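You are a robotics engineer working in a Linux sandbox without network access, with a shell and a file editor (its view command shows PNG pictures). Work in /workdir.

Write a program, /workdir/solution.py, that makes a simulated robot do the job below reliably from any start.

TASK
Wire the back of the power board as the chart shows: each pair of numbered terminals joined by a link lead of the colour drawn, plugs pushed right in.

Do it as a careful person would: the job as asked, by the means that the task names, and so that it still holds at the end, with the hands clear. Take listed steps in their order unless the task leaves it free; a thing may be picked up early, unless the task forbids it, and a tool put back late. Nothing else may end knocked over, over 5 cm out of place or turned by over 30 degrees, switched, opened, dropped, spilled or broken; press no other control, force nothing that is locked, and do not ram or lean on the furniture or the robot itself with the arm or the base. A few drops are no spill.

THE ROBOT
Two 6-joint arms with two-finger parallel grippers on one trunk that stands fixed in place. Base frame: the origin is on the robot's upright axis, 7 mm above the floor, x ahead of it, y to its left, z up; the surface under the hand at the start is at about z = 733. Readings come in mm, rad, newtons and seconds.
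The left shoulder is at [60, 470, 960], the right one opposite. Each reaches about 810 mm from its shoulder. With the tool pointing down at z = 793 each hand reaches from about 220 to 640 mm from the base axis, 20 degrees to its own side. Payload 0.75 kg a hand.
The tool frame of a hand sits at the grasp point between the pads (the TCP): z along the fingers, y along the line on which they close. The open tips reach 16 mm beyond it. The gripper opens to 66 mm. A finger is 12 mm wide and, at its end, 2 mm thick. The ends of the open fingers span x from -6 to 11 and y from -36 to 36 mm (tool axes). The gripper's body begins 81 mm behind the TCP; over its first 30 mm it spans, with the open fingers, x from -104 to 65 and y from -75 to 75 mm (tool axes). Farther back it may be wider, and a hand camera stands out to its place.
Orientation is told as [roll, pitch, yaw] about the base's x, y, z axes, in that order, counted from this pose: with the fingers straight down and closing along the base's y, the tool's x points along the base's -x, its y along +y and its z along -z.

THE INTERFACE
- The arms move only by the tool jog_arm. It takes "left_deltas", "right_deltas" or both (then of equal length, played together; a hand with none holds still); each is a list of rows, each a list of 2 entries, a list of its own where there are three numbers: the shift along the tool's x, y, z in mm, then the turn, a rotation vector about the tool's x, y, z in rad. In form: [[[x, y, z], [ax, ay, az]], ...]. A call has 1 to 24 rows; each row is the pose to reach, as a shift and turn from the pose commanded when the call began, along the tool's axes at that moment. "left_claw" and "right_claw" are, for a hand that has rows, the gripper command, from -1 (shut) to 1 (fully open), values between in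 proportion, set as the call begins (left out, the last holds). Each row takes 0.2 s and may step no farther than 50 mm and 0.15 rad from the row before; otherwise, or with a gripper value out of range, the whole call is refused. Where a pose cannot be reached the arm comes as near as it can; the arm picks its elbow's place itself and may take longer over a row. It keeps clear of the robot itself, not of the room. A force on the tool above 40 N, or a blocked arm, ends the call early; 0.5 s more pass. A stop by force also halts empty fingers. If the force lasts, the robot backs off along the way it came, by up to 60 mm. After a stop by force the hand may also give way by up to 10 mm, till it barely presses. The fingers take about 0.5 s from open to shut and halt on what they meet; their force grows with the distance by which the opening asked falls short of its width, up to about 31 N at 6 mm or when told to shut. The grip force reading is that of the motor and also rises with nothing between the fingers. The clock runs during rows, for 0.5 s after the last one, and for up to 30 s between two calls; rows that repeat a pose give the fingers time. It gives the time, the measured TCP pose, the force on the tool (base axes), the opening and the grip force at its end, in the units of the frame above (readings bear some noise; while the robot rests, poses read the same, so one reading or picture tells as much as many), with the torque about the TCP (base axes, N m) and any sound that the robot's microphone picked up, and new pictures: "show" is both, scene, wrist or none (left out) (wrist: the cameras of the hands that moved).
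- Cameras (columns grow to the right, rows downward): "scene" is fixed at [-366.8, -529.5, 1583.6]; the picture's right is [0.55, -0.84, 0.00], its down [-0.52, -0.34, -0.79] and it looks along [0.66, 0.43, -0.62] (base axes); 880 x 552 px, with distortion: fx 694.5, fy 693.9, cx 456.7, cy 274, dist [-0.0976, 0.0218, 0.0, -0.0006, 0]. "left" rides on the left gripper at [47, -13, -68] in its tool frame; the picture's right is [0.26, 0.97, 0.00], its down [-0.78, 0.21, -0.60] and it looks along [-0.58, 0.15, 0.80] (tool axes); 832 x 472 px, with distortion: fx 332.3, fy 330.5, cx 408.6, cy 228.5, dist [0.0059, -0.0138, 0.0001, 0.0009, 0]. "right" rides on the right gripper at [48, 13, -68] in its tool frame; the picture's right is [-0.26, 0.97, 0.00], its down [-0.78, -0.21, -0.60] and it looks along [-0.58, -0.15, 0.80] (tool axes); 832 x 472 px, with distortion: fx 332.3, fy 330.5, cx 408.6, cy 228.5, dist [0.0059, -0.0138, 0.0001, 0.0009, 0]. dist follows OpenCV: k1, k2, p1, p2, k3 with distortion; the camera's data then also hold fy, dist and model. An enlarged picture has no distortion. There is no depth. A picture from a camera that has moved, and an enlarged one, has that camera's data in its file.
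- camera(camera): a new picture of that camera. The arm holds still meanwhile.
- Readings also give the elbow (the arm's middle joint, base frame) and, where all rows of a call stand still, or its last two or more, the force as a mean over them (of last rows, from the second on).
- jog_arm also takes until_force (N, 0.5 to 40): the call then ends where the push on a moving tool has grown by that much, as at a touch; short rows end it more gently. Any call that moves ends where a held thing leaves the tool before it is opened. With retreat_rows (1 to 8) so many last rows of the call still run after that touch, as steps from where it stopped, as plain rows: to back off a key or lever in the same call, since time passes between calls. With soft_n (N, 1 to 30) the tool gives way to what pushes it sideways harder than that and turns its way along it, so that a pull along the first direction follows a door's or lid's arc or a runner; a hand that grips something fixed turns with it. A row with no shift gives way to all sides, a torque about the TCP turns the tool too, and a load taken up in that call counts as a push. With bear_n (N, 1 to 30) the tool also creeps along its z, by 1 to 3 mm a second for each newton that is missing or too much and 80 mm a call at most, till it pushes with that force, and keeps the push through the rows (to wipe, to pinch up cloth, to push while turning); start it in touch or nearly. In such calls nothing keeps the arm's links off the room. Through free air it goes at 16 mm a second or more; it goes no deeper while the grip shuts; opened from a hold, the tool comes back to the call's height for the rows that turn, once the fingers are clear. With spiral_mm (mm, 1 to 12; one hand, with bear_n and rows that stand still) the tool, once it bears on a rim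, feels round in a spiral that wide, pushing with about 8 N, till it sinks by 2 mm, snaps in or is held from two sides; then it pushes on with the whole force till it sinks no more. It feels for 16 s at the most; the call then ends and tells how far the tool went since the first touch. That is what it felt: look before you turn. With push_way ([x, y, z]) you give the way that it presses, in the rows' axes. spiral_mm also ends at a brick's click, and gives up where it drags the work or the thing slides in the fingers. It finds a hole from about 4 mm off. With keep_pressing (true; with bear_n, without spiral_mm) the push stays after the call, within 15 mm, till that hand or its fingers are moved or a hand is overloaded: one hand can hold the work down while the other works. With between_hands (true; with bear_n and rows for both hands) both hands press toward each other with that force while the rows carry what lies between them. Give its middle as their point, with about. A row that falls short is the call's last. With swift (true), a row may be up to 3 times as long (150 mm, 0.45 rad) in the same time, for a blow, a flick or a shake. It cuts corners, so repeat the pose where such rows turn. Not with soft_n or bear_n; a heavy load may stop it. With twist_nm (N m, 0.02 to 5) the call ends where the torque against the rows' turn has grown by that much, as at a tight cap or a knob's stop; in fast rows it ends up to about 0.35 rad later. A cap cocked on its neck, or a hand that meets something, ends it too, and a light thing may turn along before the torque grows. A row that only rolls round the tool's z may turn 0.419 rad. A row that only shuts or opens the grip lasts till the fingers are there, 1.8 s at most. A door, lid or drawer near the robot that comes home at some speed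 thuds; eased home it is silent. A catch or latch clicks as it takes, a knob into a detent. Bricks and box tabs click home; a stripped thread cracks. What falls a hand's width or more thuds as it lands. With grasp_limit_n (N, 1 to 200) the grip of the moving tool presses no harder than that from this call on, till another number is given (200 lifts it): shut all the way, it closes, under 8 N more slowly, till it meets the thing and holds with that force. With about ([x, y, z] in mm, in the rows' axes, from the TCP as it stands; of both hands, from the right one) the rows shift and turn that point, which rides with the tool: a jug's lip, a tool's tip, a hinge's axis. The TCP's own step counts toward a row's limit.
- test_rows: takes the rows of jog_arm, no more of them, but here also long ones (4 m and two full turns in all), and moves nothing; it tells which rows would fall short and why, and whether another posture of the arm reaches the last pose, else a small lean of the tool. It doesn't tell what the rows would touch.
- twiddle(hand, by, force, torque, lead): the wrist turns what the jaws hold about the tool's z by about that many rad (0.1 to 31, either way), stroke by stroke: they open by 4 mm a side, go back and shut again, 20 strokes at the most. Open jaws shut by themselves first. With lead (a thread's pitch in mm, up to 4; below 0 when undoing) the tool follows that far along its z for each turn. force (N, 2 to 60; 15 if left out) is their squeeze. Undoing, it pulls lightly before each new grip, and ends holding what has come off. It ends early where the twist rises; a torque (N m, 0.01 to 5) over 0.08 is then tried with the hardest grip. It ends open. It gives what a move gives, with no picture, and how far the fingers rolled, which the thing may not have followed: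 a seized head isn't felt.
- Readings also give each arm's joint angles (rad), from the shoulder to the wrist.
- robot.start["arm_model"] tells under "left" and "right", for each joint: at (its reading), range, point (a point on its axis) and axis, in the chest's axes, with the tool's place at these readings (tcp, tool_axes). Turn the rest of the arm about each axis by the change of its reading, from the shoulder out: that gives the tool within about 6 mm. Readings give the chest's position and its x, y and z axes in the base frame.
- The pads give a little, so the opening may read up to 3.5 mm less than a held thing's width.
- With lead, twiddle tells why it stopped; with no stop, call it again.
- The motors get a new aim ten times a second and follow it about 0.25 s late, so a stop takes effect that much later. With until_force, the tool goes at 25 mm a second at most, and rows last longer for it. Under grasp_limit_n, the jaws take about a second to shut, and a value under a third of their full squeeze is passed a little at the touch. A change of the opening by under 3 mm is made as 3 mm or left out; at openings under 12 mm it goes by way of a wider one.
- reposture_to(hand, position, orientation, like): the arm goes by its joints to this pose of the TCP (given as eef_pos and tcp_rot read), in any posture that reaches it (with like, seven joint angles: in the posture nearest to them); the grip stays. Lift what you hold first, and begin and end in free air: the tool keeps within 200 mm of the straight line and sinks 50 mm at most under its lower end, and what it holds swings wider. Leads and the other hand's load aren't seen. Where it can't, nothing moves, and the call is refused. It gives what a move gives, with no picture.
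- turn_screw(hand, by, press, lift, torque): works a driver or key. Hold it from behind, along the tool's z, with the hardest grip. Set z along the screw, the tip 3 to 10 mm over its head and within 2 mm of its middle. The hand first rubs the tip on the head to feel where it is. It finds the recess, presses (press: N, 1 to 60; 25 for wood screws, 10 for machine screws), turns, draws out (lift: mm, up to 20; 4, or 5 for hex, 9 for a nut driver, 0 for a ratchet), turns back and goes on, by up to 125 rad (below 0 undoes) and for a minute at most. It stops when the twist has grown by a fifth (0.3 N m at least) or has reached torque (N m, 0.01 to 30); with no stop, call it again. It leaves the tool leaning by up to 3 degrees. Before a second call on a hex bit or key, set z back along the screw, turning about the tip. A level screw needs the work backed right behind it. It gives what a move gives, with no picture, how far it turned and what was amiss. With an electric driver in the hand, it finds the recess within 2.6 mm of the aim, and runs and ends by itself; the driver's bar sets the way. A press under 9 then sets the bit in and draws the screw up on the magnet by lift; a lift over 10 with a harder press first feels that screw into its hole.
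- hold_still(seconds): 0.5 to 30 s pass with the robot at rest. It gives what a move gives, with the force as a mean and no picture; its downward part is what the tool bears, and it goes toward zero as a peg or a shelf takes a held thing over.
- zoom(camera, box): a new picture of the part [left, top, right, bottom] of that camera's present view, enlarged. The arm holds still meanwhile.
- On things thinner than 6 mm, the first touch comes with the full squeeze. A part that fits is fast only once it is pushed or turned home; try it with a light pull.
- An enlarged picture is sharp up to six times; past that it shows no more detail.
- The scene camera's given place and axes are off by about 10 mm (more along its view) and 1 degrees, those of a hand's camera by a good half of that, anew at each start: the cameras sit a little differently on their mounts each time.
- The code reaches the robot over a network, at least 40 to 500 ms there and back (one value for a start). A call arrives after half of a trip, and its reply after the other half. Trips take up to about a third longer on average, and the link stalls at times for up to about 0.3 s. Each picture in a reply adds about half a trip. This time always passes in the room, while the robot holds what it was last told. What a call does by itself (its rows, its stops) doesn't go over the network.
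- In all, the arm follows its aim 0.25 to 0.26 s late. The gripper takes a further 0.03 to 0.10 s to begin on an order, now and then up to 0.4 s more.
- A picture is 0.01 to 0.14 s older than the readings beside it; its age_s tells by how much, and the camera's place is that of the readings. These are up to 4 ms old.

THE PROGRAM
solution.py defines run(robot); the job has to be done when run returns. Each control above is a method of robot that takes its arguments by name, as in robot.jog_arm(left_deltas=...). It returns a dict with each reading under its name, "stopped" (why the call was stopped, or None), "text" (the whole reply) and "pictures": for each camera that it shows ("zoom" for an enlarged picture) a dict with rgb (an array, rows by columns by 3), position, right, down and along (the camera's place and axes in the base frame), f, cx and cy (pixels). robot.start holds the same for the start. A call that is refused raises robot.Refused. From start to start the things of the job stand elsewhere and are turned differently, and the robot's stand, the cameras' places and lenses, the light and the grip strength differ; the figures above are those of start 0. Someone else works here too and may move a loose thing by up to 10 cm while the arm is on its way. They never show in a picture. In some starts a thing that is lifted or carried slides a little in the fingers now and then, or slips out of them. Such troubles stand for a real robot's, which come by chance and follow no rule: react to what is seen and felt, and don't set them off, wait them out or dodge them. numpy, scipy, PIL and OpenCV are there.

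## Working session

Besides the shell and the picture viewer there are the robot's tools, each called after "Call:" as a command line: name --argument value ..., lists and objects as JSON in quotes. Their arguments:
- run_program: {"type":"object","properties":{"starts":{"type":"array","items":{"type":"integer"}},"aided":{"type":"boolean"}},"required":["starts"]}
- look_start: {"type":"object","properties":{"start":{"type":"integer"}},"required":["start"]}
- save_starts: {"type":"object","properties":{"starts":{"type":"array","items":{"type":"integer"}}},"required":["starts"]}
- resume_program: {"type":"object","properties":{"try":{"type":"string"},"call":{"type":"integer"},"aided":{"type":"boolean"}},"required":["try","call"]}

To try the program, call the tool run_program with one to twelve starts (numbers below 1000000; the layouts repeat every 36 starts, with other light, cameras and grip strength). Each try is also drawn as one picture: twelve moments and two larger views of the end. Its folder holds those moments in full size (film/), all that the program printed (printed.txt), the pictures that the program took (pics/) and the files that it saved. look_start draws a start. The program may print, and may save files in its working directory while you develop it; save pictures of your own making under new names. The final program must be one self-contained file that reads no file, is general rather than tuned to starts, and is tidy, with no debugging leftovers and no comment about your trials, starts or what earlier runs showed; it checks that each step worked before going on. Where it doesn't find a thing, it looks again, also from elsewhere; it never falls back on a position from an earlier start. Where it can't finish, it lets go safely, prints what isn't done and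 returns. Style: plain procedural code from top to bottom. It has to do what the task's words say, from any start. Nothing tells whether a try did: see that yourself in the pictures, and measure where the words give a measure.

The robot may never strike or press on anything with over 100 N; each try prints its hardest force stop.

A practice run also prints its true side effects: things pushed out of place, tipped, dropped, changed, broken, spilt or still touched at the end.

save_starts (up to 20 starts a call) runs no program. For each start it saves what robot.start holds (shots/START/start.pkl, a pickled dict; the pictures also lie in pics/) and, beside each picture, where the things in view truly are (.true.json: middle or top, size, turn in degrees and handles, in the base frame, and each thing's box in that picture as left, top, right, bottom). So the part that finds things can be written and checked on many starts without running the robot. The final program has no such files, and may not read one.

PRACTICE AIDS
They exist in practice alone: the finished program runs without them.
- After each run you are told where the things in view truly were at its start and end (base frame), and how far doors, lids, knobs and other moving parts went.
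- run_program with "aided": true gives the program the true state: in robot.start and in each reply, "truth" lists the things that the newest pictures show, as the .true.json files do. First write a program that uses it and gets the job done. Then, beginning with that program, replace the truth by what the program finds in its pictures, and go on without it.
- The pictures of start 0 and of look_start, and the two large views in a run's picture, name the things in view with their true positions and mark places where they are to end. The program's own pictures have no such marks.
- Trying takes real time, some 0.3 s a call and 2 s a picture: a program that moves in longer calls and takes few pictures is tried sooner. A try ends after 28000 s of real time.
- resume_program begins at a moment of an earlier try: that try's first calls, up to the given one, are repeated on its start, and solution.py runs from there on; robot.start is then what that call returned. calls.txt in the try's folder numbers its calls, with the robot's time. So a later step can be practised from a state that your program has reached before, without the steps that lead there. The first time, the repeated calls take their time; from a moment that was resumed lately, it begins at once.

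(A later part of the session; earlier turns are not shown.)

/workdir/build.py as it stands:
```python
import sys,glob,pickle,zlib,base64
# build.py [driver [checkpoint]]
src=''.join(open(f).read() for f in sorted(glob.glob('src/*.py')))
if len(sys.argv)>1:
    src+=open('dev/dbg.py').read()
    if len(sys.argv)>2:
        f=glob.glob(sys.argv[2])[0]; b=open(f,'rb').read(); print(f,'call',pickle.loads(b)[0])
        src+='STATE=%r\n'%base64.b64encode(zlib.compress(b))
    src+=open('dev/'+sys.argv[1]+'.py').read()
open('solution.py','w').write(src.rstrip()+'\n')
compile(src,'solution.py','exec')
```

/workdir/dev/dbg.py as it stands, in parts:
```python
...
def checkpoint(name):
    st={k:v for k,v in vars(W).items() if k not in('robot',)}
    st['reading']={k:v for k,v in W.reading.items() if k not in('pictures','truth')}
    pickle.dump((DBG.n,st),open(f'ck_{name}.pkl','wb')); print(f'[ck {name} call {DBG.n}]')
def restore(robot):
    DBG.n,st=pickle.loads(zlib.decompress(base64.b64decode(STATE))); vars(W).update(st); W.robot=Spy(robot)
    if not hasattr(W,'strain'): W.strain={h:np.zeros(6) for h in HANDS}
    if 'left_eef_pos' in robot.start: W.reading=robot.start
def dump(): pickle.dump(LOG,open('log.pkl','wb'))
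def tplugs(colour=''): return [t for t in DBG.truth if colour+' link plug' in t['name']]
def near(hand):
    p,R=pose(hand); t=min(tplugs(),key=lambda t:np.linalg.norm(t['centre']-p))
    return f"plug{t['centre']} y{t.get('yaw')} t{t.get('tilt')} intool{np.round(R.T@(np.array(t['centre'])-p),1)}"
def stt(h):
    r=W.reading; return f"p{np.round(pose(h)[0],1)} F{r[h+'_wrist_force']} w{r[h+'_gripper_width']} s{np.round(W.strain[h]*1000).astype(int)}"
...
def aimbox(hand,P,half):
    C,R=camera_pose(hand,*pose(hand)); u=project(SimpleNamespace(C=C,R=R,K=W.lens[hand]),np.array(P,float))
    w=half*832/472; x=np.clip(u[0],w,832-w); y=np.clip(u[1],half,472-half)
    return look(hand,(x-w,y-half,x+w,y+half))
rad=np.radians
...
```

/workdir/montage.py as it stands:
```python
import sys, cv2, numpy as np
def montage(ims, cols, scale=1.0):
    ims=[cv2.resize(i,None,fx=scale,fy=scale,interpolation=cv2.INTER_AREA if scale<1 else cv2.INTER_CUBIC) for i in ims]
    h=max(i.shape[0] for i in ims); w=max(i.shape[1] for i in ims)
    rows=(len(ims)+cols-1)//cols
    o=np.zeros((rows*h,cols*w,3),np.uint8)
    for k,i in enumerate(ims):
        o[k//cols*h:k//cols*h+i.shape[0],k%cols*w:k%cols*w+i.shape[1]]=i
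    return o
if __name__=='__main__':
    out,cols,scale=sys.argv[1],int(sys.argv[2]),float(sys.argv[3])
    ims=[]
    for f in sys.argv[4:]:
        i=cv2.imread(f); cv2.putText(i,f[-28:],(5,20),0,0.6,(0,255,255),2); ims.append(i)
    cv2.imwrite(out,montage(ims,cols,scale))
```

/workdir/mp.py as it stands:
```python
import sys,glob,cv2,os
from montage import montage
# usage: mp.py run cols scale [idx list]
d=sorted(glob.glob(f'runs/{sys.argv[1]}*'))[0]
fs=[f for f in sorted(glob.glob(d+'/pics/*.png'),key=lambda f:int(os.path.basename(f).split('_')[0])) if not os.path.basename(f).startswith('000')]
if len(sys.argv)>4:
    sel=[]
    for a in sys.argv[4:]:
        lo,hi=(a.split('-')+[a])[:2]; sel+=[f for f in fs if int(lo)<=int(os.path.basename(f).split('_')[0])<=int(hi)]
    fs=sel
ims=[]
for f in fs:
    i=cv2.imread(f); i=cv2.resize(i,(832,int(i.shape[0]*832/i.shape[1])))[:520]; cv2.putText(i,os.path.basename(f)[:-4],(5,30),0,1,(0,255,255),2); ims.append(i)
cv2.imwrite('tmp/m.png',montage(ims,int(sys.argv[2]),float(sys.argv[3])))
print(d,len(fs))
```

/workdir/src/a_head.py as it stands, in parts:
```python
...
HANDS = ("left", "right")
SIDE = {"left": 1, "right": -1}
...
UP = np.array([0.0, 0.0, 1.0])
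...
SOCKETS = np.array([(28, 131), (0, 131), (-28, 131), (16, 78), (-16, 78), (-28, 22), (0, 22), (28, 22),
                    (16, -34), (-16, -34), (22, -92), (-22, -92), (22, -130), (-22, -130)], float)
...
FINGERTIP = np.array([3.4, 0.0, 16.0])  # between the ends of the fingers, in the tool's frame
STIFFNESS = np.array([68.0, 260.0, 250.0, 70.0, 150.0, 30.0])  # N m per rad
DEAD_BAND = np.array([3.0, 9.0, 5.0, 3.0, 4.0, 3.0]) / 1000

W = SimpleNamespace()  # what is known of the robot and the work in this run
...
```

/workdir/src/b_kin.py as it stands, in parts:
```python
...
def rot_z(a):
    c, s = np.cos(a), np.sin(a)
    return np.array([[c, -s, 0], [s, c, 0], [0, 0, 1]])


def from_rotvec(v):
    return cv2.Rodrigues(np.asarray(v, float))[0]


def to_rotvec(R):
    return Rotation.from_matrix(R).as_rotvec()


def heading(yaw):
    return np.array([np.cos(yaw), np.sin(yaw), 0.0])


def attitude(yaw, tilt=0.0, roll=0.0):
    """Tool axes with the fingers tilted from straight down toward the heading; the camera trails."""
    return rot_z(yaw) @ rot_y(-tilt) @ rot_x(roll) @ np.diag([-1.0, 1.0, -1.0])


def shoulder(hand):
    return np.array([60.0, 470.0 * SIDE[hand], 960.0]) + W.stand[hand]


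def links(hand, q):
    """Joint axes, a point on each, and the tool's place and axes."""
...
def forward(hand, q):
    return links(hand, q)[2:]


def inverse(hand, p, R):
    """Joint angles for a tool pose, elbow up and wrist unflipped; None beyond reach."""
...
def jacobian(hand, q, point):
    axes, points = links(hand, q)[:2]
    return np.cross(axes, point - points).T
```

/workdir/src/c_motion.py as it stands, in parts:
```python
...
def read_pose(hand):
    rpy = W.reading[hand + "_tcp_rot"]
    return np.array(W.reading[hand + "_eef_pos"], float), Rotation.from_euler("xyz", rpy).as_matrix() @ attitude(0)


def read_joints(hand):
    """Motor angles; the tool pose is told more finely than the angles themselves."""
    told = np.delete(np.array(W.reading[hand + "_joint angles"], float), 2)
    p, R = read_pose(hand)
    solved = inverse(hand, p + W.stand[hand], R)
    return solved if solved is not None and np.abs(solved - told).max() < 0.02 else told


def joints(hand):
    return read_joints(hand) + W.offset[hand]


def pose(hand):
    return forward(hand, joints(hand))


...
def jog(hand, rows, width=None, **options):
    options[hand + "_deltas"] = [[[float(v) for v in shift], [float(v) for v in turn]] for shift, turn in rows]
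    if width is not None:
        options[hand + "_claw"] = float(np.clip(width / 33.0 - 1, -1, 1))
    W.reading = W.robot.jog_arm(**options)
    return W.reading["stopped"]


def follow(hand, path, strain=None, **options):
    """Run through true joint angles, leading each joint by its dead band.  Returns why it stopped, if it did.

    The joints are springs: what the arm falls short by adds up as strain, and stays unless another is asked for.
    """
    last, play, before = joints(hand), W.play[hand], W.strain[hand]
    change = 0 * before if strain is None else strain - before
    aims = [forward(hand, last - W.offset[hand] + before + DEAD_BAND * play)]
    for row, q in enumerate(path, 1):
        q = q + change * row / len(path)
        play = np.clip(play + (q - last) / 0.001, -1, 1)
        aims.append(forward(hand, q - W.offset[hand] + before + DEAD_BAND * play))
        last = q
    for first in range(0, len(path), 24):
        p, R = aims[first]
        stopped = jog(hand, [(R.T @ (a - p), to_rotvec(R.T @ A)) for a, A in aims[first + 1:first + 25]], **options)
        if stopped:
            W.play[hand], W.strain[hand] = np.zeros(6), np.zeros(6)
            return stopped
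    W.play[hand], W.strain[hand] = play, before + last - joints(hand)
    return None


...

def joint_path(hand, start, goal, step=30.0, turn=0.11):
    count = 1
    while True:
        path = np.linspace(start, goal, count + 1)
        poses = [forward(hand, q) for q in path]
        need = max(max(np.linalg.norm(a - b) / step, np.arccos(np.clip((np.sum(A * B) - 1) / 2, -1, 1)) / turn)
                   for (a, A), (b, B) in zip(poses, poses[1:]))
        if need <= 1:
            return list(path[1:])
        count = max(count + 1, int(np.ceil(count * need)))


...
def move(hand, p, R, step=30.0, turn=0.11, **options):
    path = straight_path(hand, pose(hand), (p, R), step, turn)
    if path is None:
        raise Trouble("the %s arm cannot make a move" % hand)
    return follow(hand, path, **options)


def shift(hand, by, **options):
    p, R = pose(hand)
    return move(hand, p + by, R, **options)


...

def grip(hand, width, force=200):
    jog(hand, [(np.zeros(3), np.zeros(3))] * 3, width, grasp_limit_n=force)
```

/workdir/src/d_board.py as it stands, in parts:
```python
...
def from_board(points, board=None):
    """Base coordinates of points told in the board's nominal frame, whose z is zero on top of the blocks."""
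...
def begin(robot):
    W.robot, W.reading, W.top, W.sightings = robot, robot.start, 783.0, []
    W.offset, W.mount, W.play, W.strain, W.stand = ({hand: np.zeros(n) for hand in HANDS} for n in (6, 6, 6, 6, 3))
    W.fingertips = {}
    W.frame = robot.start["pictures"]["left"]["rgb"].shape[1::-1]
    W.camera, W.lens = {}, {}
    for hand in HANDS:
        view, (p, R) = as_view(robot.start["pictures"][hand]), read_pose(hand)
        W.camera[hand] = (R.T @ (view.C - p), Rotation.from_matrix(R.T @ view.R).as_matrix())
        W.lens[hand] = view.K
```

View /workdir/tmp/m.png

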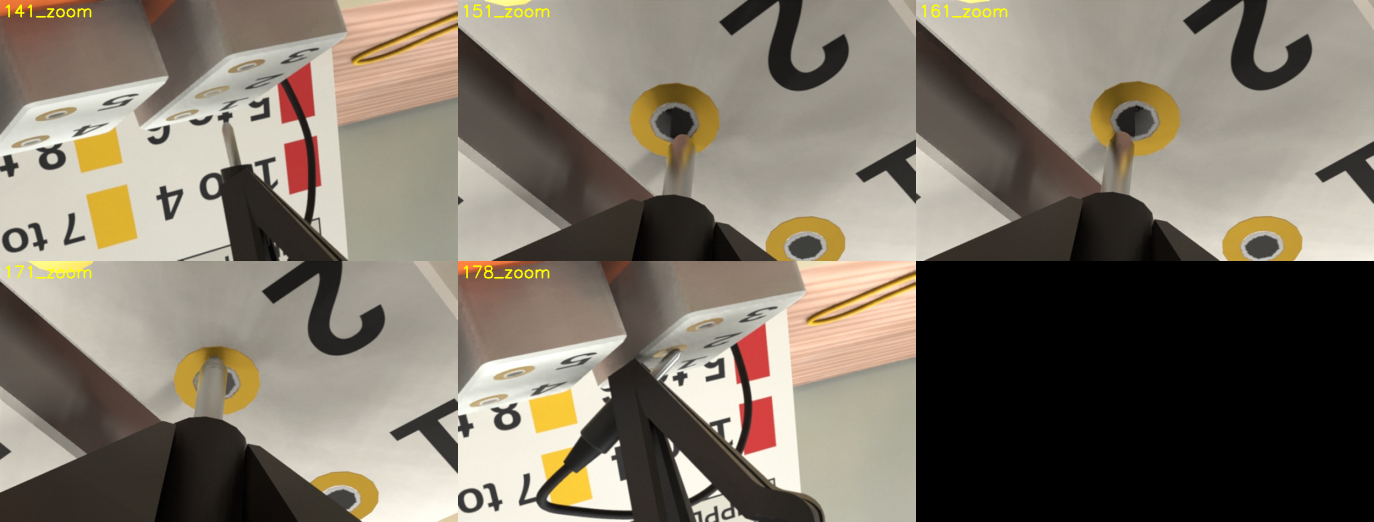

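```bash
cd /workdir && head -12 runs/015_start1/printed.txt; cat t5.py | head -40; ls dev; cat dev/e5.py
```

```text
hover [3, 0, 0] [1.26 2.01 0.6 ] p[512.2 236.7 815.7] F[-0.2, -0.8, -3.7] w8.6 s[0 0 0 0 0 0]
   -1 0 [ 2.69 -1.28  1.52] p[513.2 233.5 816.6] F[-3.4, 1.2, 0.9] w8.6 s[-4  4  3  6 -6 -8]
   -3 3 [ 2.9  -1.65 -0.41] p[513.2 233.2 814.6] F[-0.7, 0.6, 3.3] w8.6 s[-4 13  0  2  5 -1]
   -3 6 [ 3.1  -1.77 -0.54] p[513.4 233.2 814.5] F[2.7, -1.3, 8.9] w8.6 s[-4 19  2 -1  9  1]
hover [0, -2.2, 0] [ 0.44 -1.87  5.2 ] p[510.8 232.9 820.2] F[-5.5, 2.0, 1.3] w8.6 s[0 0 0 0 0 0]
   -1 0 [ 1.23 -3.51  0.35] p[511.7 231.5 815.4] F[-5.5, 2.4, 1.1] w8.6 s[ 0  0  3 -4  1 -2]
   -3 3 [ 1.55 -3.73 -0.66] p[512.1 231.3 814.4] F[0.0, 0.0, 6.4] w8.6 s[ 1  7  9 -7 -1  2]
   -3 6 [ 1.64 -3.79 -0.85] p[512.1 231.2 814.2] F[0.7, 0.4, 11.2] w8.6 s[ 0 13 12 -5  2 -1]
hover [-1.5, 0, 0] [ 0.26 -1.1   4.91] p[510.5 233.9 819.9] F[-0.1, -0.1, -0.5] w8.6 s[0 0 0 0 0 0]
   -1 0 [-1.11 -0.21  2.75] p[509.3 234.8 817.8] F[0.8, -0.6, 2.2] w8.6 s[ 1  9 -3 -4 -1  3]
   -3 3 [-2.84  0.3  -0.6 ] p[507.7 235.4 814.4] F[-0.6, 0.6, 4.8] w8.6 s[ 1 16 -7 -8  6  0]
   -3 6 [-2.79  0.22 -0.79] p[507.7 235.2 814.3] F[-0.9, 1.3, 10.7] w8.6 s[ 1 22 -4 -8  8 -1]
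exec(open('ld.py').read()); loadck('runs/008*/ck_cal.pkl')
for yaw in (-100,-83,-10,7,25):
  for tilt in (60,45,30,0):
    q=inverse('left',np.array([416,150,780.]),attitude(np.radians(yaw),np.radians(tilt))); print(yaw,tilt,q)
# robot's base plate, from the top view of start 9
v=as_view(pickle.load(open('shots/9/start.pkl','rb'))['pictures']['scene'])
print(on_level(v,np.array([[250,392.],[650,412]]),833))
v=as_view(pickle.load(open('shots/7/start.pkl','rb'))['pictures']['scene'])
print(on_level(v,np.array([[502,412.],[603,241],[765,455]]),833))
v=as_view(pickle.load(open('shots/1/start.pkl','rb'))['pictures']['scene'])
print('mat',to_board(on_level(v,np.array([[333,397.],[523,470],[715,224],[591,205]]),742)))
print('chart foot',to_board(on_level(v,np.array([[363,333.],[501,233]]),730)))
dbg.py
e1.py
e10.py
e11.py
e2.py
e3.py
e4.py
e5.py
e6.py
e7.py
e8.py
e9.py
kin.py
lib0.py
mv0.py
vis0.py
def run(robot):
    begin(robot); out=[]
    for h in ('left','right'):
        s=SIDE[h]; cmd=pose(h); qc=ik(h,*cmd)
        def go(q1,n=None,hold=0):
            nonlocal cmd,qc
            n=n or 1+int(abs(q1-qc).max()/0.06)
            p,R=cmd; path=[fk(h,qc+(q1-qc)*k/n) for k in list(range(1,n+1))+[n]*hold]
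            r=jog(h,[(R.T@(a-p),logR(R.T@b)) for a,b in path]); cmd=path[-1]; qc=q1
            out.append((h,qc,ik(h,*pose(h)),q6(r,h),r[h+'_wrist_force']))
        for P,R in (((450,s*100,880),ori(-s*30,-25)),((330,s*300,830),ori(0,0))):
            q=ik(h,np.array(P,float),R); go(q); go(q,hold=5)
            for a in list(range(1,7))+list(range(5,-9,-1))+list(range(-7,1)):
                go(q+a*np.array([.002,.002,.002,.004,.004,.004]))
        go(ik(h,np.array([300,s*400,1000.]),ori(0,0)))
    pickle.dump(out,open('fr.pkl','wb'))
```

```bash
cd /workdir && python3 - <<'E'
import pickle,glob,numpy as np,cv2
fs=sorted(glob.glob('runs/007*/fr.pkl')); print(fs)
im=np.full((900,1500,3),255,np.uint8)
for r,f in enumerate(fs[:3]):
    D=pickle.load(open(f,'rb'))
    for k,(s,col) in enumerate(((0,(255,0,0)),(30,(0,0,255)),(60,(0,140,0)),(90,(200,0,200)))):
        d=D[s:s+30]; qc=np.array([x[1] for x in d]); q=np.array([x[2] for x in d])
        for j in range(6):
            sc=6000 if j<3 else 3000
            P=np.c_[125+250*j+(qc[:,j]-qc[0,j])*sc,150+300*r-(q[:,j]-qc[0,j])*sc]
            cv2.polylines(im,[P.astype(np.int32)],False,col,1,cv2.LINE_AA); cv2.circle(im,tuple(P[0].astype(int)),3,col,-1)
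            cv2.line(im,(125+250*j-96,150+300*r+96),(125+250*j+96,150+300*r-96),(180,180,180))
cv2.imwrite('tmp/m.png',im)
E
cat > dev/e11.py <<'E'
def run(robot):
    restore(robot); h='left'; S=from_board(SOCKETS[1]); R=attitude(rad(-50),rad(12)); T=np.array([8.94,1.63,32.46+1.5])
    def tip(): p,A=pose(h); return p+A@T-S
    P=S+[2,0,0]-R@T
    move(h,P+UP*2,R,step=5); print(tip(),stt(h))
    jog(h,[(np.zeros(3),np.zeros(3))]*3,bear_n=22,spiral_mm=5,push_way=[float(x) for x in pose(h)[1].T@-UP]); print(W.reading['text']); print(tip(),near(h))
    aimbox(h,S,50); aimbox('right',S+UP*15,40)
    grip(h,20); shift(h,-R[:,2]*60); aimbox(h,S+UP*15,80); aimbox('right',S+UP*25,50); print(near(h))
    checkpoint('in'); dump()
E
python3 build.py e11 runs/014_start1/ck_hover.pkl
```

```text
['runs/007_start1/fr.pkl']
runs/014_start1/ck_hover.pkl call 113
```

View /workdir/tmp/m.png

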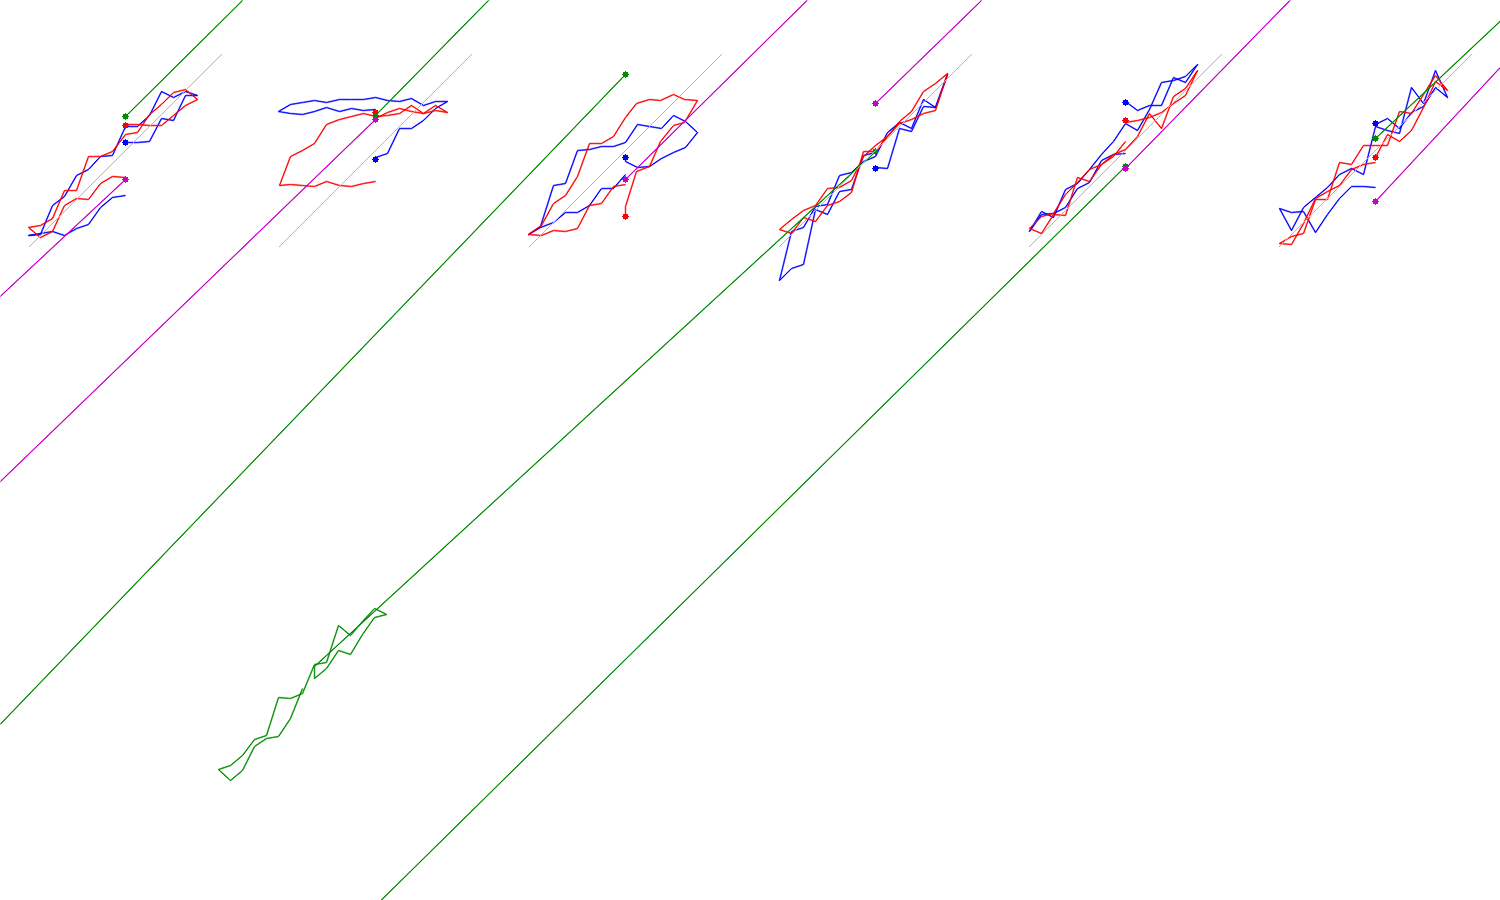

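Call:
resume_program --try "014_start1" --call 113 --aided true

```text
start 1: the program ran to its end; ended at 176 s after 8 calls; force stops 0; side effects: none; picture: runs/016_start1/film.png
truly, at the start (base frame, mm): yellow link lead middle [718.0, 501.0, 732.0]; yellow link plug middle [652.0, 546.0, 735.0], turned 67.0 degrees; yellow link plug middle [639.0, 516.0, 735.0], turned 67.0 degrees; green link lead middle [478.0, 468.0, 744.0]; green link plug middle [363.0, 466.0, 747.0], turned 99.0 degrees; green link plug middle [367.0, 435.0, 747.0], turned 95.0 degrees; red link lead middle [461.0, 403.0, 744.0]; red link plug middle [390.0, 425.0, 747.0], turned 95.0 degrees; red link plug middle [396.0, 355.0, 747.0], turned 110.0 degrees; black link lead middle [490.0, 338.0, 744.0]; black link plug middle [379.0, 329.0, 747.0], turned 100.0 degrees; black link plug middle [400.0, 241.0, 747.0], turned 121.0 degrees; yellow link lead middle [594.0, -442.0, 732.0]; yellow link plug middle [505.0, -420.0, 735.0], turned 94.0 degrees; yellow link plug middle [531.0, -487.0, 735.0], turned 93.0 degrees; black link lead middle [562.0, -141.0, 744.0]
truly, at the end (base frame, mm): yellow link lead middle [718.0, 501.0, 732.0]; yellow link plug middle [652.0, 546.0, 735.0], turned 67.0 degrees; yellow link plug middle [639.0, 516.0, 735.0], turned 67.0 degrees; green link lead middle [478.0, 468.0, 744.0]; green link plug middle [363.0, 466.0, 747.0], turned 101.0 degrees; green link plug middle [367.0, 435.0, 747.0], turned 95.0 degrees; red link lead middle [462.0, 403.0, 744.0]; red link plug middle [390.0, 425.0, 747.0], turned 95.0 degrees; red link plug middle [397.0, 356.0, 747.0], turned 111.0 degrees; black link lead middle [523.0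, 289.0, 781.0]; black link plug middle [379.0, 340.0, 747.0], turned -102.0 degrees; black link plug middle [521.0, 221.0, 802.0], turned 99.0 degrees; yellow link lead middle [594.0, -442.0, 732.0]; yellow link plug middle [505.0, -420.0, 735.0], turned 94.0 degrees; yellow link plug middle [531.0, -487.0, 735.0], turned 93.0 degrees; black link lead middle [563.0, -141.0, 744.0]
[ 4.3  -2.05  7.92] p[516.  231.2 822.9] F[-5.4, 3.1, 1.0] w8.6 s[ -2  11  -1  -1   5 -10]
time: 172.0
left_eef_pos: [523.2, 221.1, 816.1]
left_tcp_rot: [0.009, -0.33, -0.916]
left_wrist_force: [2.1, -3.1, 9.8]
left_mean force: [1.53, -1.1, 9.75]
left_moment: [-0.02, -0.3, -0.05]
left_gripper_width: 8.6
left_grip_force: 28.8
left_joint angles: [0.44, 0.602, 0.0, 1.566, 0.222, 0.688, -0.628]
left_elbow: [257.9, 376.9, 1174.1]
right_eef_pos: [286.1, 95.1, 852.8]
right_tcp_rot: [0.182, -1.142, 0.728]
right_wrist_force: [-1.3, -6.1, 1.7]
right_mean force: [-2.21, -5.57, 2.37]
right_moment: [0.11, -0.09, -0.13]
right_gripper_width: 66.0
right_grip_force: 0.0
right_joint angles: [1.3, 0.675, 0.0, 1.731, -2.388, 0.508, 2.695]
right_elbow: [122.8, -245.0, 1157.1]
left joints allow a turn about the tool's z of: [2.443, -3.665]
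the left tool went since the first touch: [-5.4, 0.9, -4.8]
chest position: [-0.0, -0.2, 960.0]
chest axes: [[1.0, 0.0, 0.0001], [0.0, 1.0, 0.0002], [-0.0001, -0.0002, 1.0]]
[ 0.97 -2.47 -5.9 ] plug[521.0, 221.0, 802.0] y99.0 t15 intool[-11.4   0.9  10.2]
plug[521.0, 221.0, 802.0] y99.0 t15 intool[-31.5  -1.7  51.8]
[ck in call 121]
```

```bash
cd /workdir && python3 mp.py 016 3 0.55
```

```text
runs/016_start1 5
```

View /workdir/tmp/m.png

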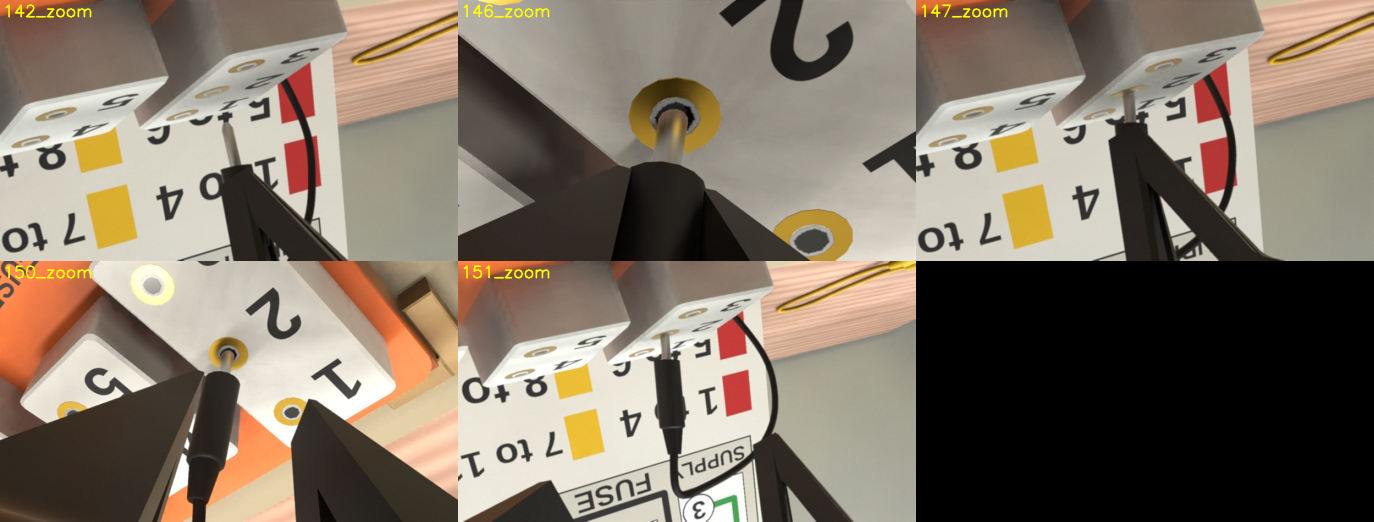

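```bash
cd /workdir && cat > dev/e12.py <<'E'
def run(robot):
    begin(robot); out=[]; rng=np.random.default_rng(1)
    cmd={h:read_pose(h) for h in HANDS}; qc={h:read_joints(h) for h in HANDS}
    def go(goal,n,hold=0):
        kw={}
        for h in HANDS:
            p,R=cmd[h]; path=[forward(h,qc[h]+(goal[h]-qc[h])*k/n) for k in list(range(1,n+1))+[n]*hold]
            kw[h+'_deltas']=[[[float(x) for x in R.T@(a-p)],[float(x) for x in to_rotvec(R.T@b)]] for a,b in path]; cmd[h]=path[-1]; qc[h]=goal[h]
        W.reading=robot.jog_arm(**kw); out.append((n,hold,{h:(qc[h],read_joints(h),W.reading[h+'_wrist_force'],W.reading[h+'_moment']) for h in HANDS},W.reading['time']))
    for P,yaw,tilt in (((500,150,900),-45,25),((330,250,880),0,0),((400,170,880),-80,25)):
        q={h:inverse(h,np.array(P)*[1,SIDE[h],1.],attitude(rad(yaw)*SIDE[h],rad(tilt))) for h in HANDS}
        go(q,18); go(q,1); go(q,1,4)
        for k in range(36):
            go({h:q[h]+rng.normal(0,.016,6) for h in HANDS} if k%4<3 else dict(qc),(1,3,2,1)[k%4],(0,0,3,0)[k%4])
    pickle.dump(out,open('fr.pkl','wb'))
E
python3 build.py e12
```

```text
(no output)
```

Call:
run_program --starts '[1,7]'

```text
start 1: the program ran to its end; ended at 153 s after 117 calls; force stops 0; side effects: none; picture: runs/017_start1/film.png
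truly, at the start (base frame, mm): yellow link lead middle [718.0, 501.0, 732.0]; yellow link plug middle [652.0, 546.0, 735.0], turned 67.0 degrees; yellow link plug middle [639.0, 516.0, 735.0], turned 67.0 degrees; green link lead middle [478.0, 468.0, 744.0]; green link plug middle [363.0, 466.0, 747.0], turned 99.0 degrees; green link plug middle [367.0, 435.0, 747.0], turned 95.0 degrees; red link lead middle [461.0, 403.0, 744.0]; red link plug middle [390.0, 425.0, 747.0], turned 95.0 degrees; red link plug middle [396.0, 355.0, 747.0], turned 110.0 degrees; black link lead middle [490.0, 338.0, 744.0]; black link plug middle [379.0, 329.0, 747.0], turned 100.0 degrees; black link plug middle [400.0, 241.0, 747.0], turned 121.0 degrees; yellow link lead middle [594.0, -442.0, 732.0]; yellow link plug middle [505.0, -420.0, 735.0], turned 94.0 degrees; yellow link plug middle [531.0, -487.0, 735.0], turned 93.0 degrees; black link lead middle [562.0, -141.0, 744.0]
truly, at the end (base frame, mm): yellow link lead middle [718.0, 501.0, 732.0]; yellow link plug middle [652.0, 546.0, 735.0], turned 67.0 degrees; yellow link plug middle [639.0, 516.0, 735.0], turned 67.0 degrees; green link lead middle [478.0, 468.0, 744.0]; green link plug middle [363.0, 466.0, 747.0], turned 99.0 degrees; green link plug middle [367.0, 435.0, 747.0], turned 95.0 degrees; red link lead middle [461.0, 403.0, 744.0]; red link plug middle [390.0, 425.0, 747.0], turned 95.0 degrees; red link plug middle [396.0, 355.0, 747.0], turned 110.0 degrees; black link lead middle [490.0, 338.0, 744.0]; black link plug middle [379.0, 329.0, 747.0], turned 100.0 degrees; black link plug middle [400.0, 241.0, 747.0], turned 121.0 degrees; yellow link lead middle [594.0, -442.0, 732.0]; yellow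 link plug middle [505.0, -420.0, 735.0], turned 94.0 degrees; yellow link plug middle [531.0, -487.0, 735.0], turned 93.0 degrees; black link lead middle [562.0, -141.0, 744.0]

start 7: the program ran to its end; ended at 153 s after 117 calls; force stops 0; side effects: none; picture: runs/017_start7/film.png
truly, at the start (base frame, mm): yellow link lead middle [589.0, 401.0, 739.0]; yellow link plug middle [534.0, 454.0, 741.0], turned 52.0 degrees; yellow link plug middle [514.0, 429.0, 741.0], turned 52.0 degrees; green link lead middle [482.0, 242.0, 749.0]; green link plug middle [390.0, 265.0, 752.0], turned 128.0 degrees; green link plug middle [361.0, 237.0, 752.0], turned 84.0 degrees; red link lead middle [464.0, 168.0, 750.0]; red link plug middle [398.0, 201.0, 752.0], turned 64.0 degrees; red link plug middle [399.0, 164.0, 752.0], turned 98.0 degrees; black link lead middle [457.0, 113.0, 749.0]; black link plug middle [332.0, 147.0, 752.0], turned 41.0 degrees; black link plug middle [376.0, 96.0, 752.0], turned 112.0 degrees; yellow link lead middle [676.0, -605.0, 739.0]; yellow link plug middle [599.0, -590.0, 741.0], turned 91.0 degrees; yellow link plug middle [600.0, -622.0, 741.0], turned 91.0 degrees; black link lead middle [477.0, -373.0, 749.0]
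truly, at the end (base frame, mm): yellow link lead middle [589.0, 401.0, 739.0]; yellow link plug middle [534.0, 454.0, 741.0], turned 52.0 degrees; yellow link plug middle [514.0, 429.0, 741.0], turned 52.0 degrees; green link lead middle [482.0, 242.0, 749.0]; green link plug middle [390.0, 265.0, 752.0], turned 128.0 degrees; green link plug middle [361.0, 237.0, 752.0], turned 84.0 degrees; red link lead middle [464.0, 168.0, 750.0]; red link plug middle [398.0, 201.0, 752.0], turned 64.0 degrees; red link plug middle [399.0, 164.0, 752.0], turned 98.0 degrees; black link lead middle [457.0, 113.0, 749.0]; black link plug middle [332.0, 147.0, 752.0], turned 41.0 degrees; black link plug middle [376.0, 96.0, 752.0], turned 112.0 degrees; black link lead middle [477.0, -373.0, 749.0]; black link plug middle [384.0, -324.0, 752.0], turned 48.0 degrees; black link plug middle [369.0, -353.0, 752.0], turned 84.0 degrees; red link lead middle [397.0, -405.0, 750.0]
```

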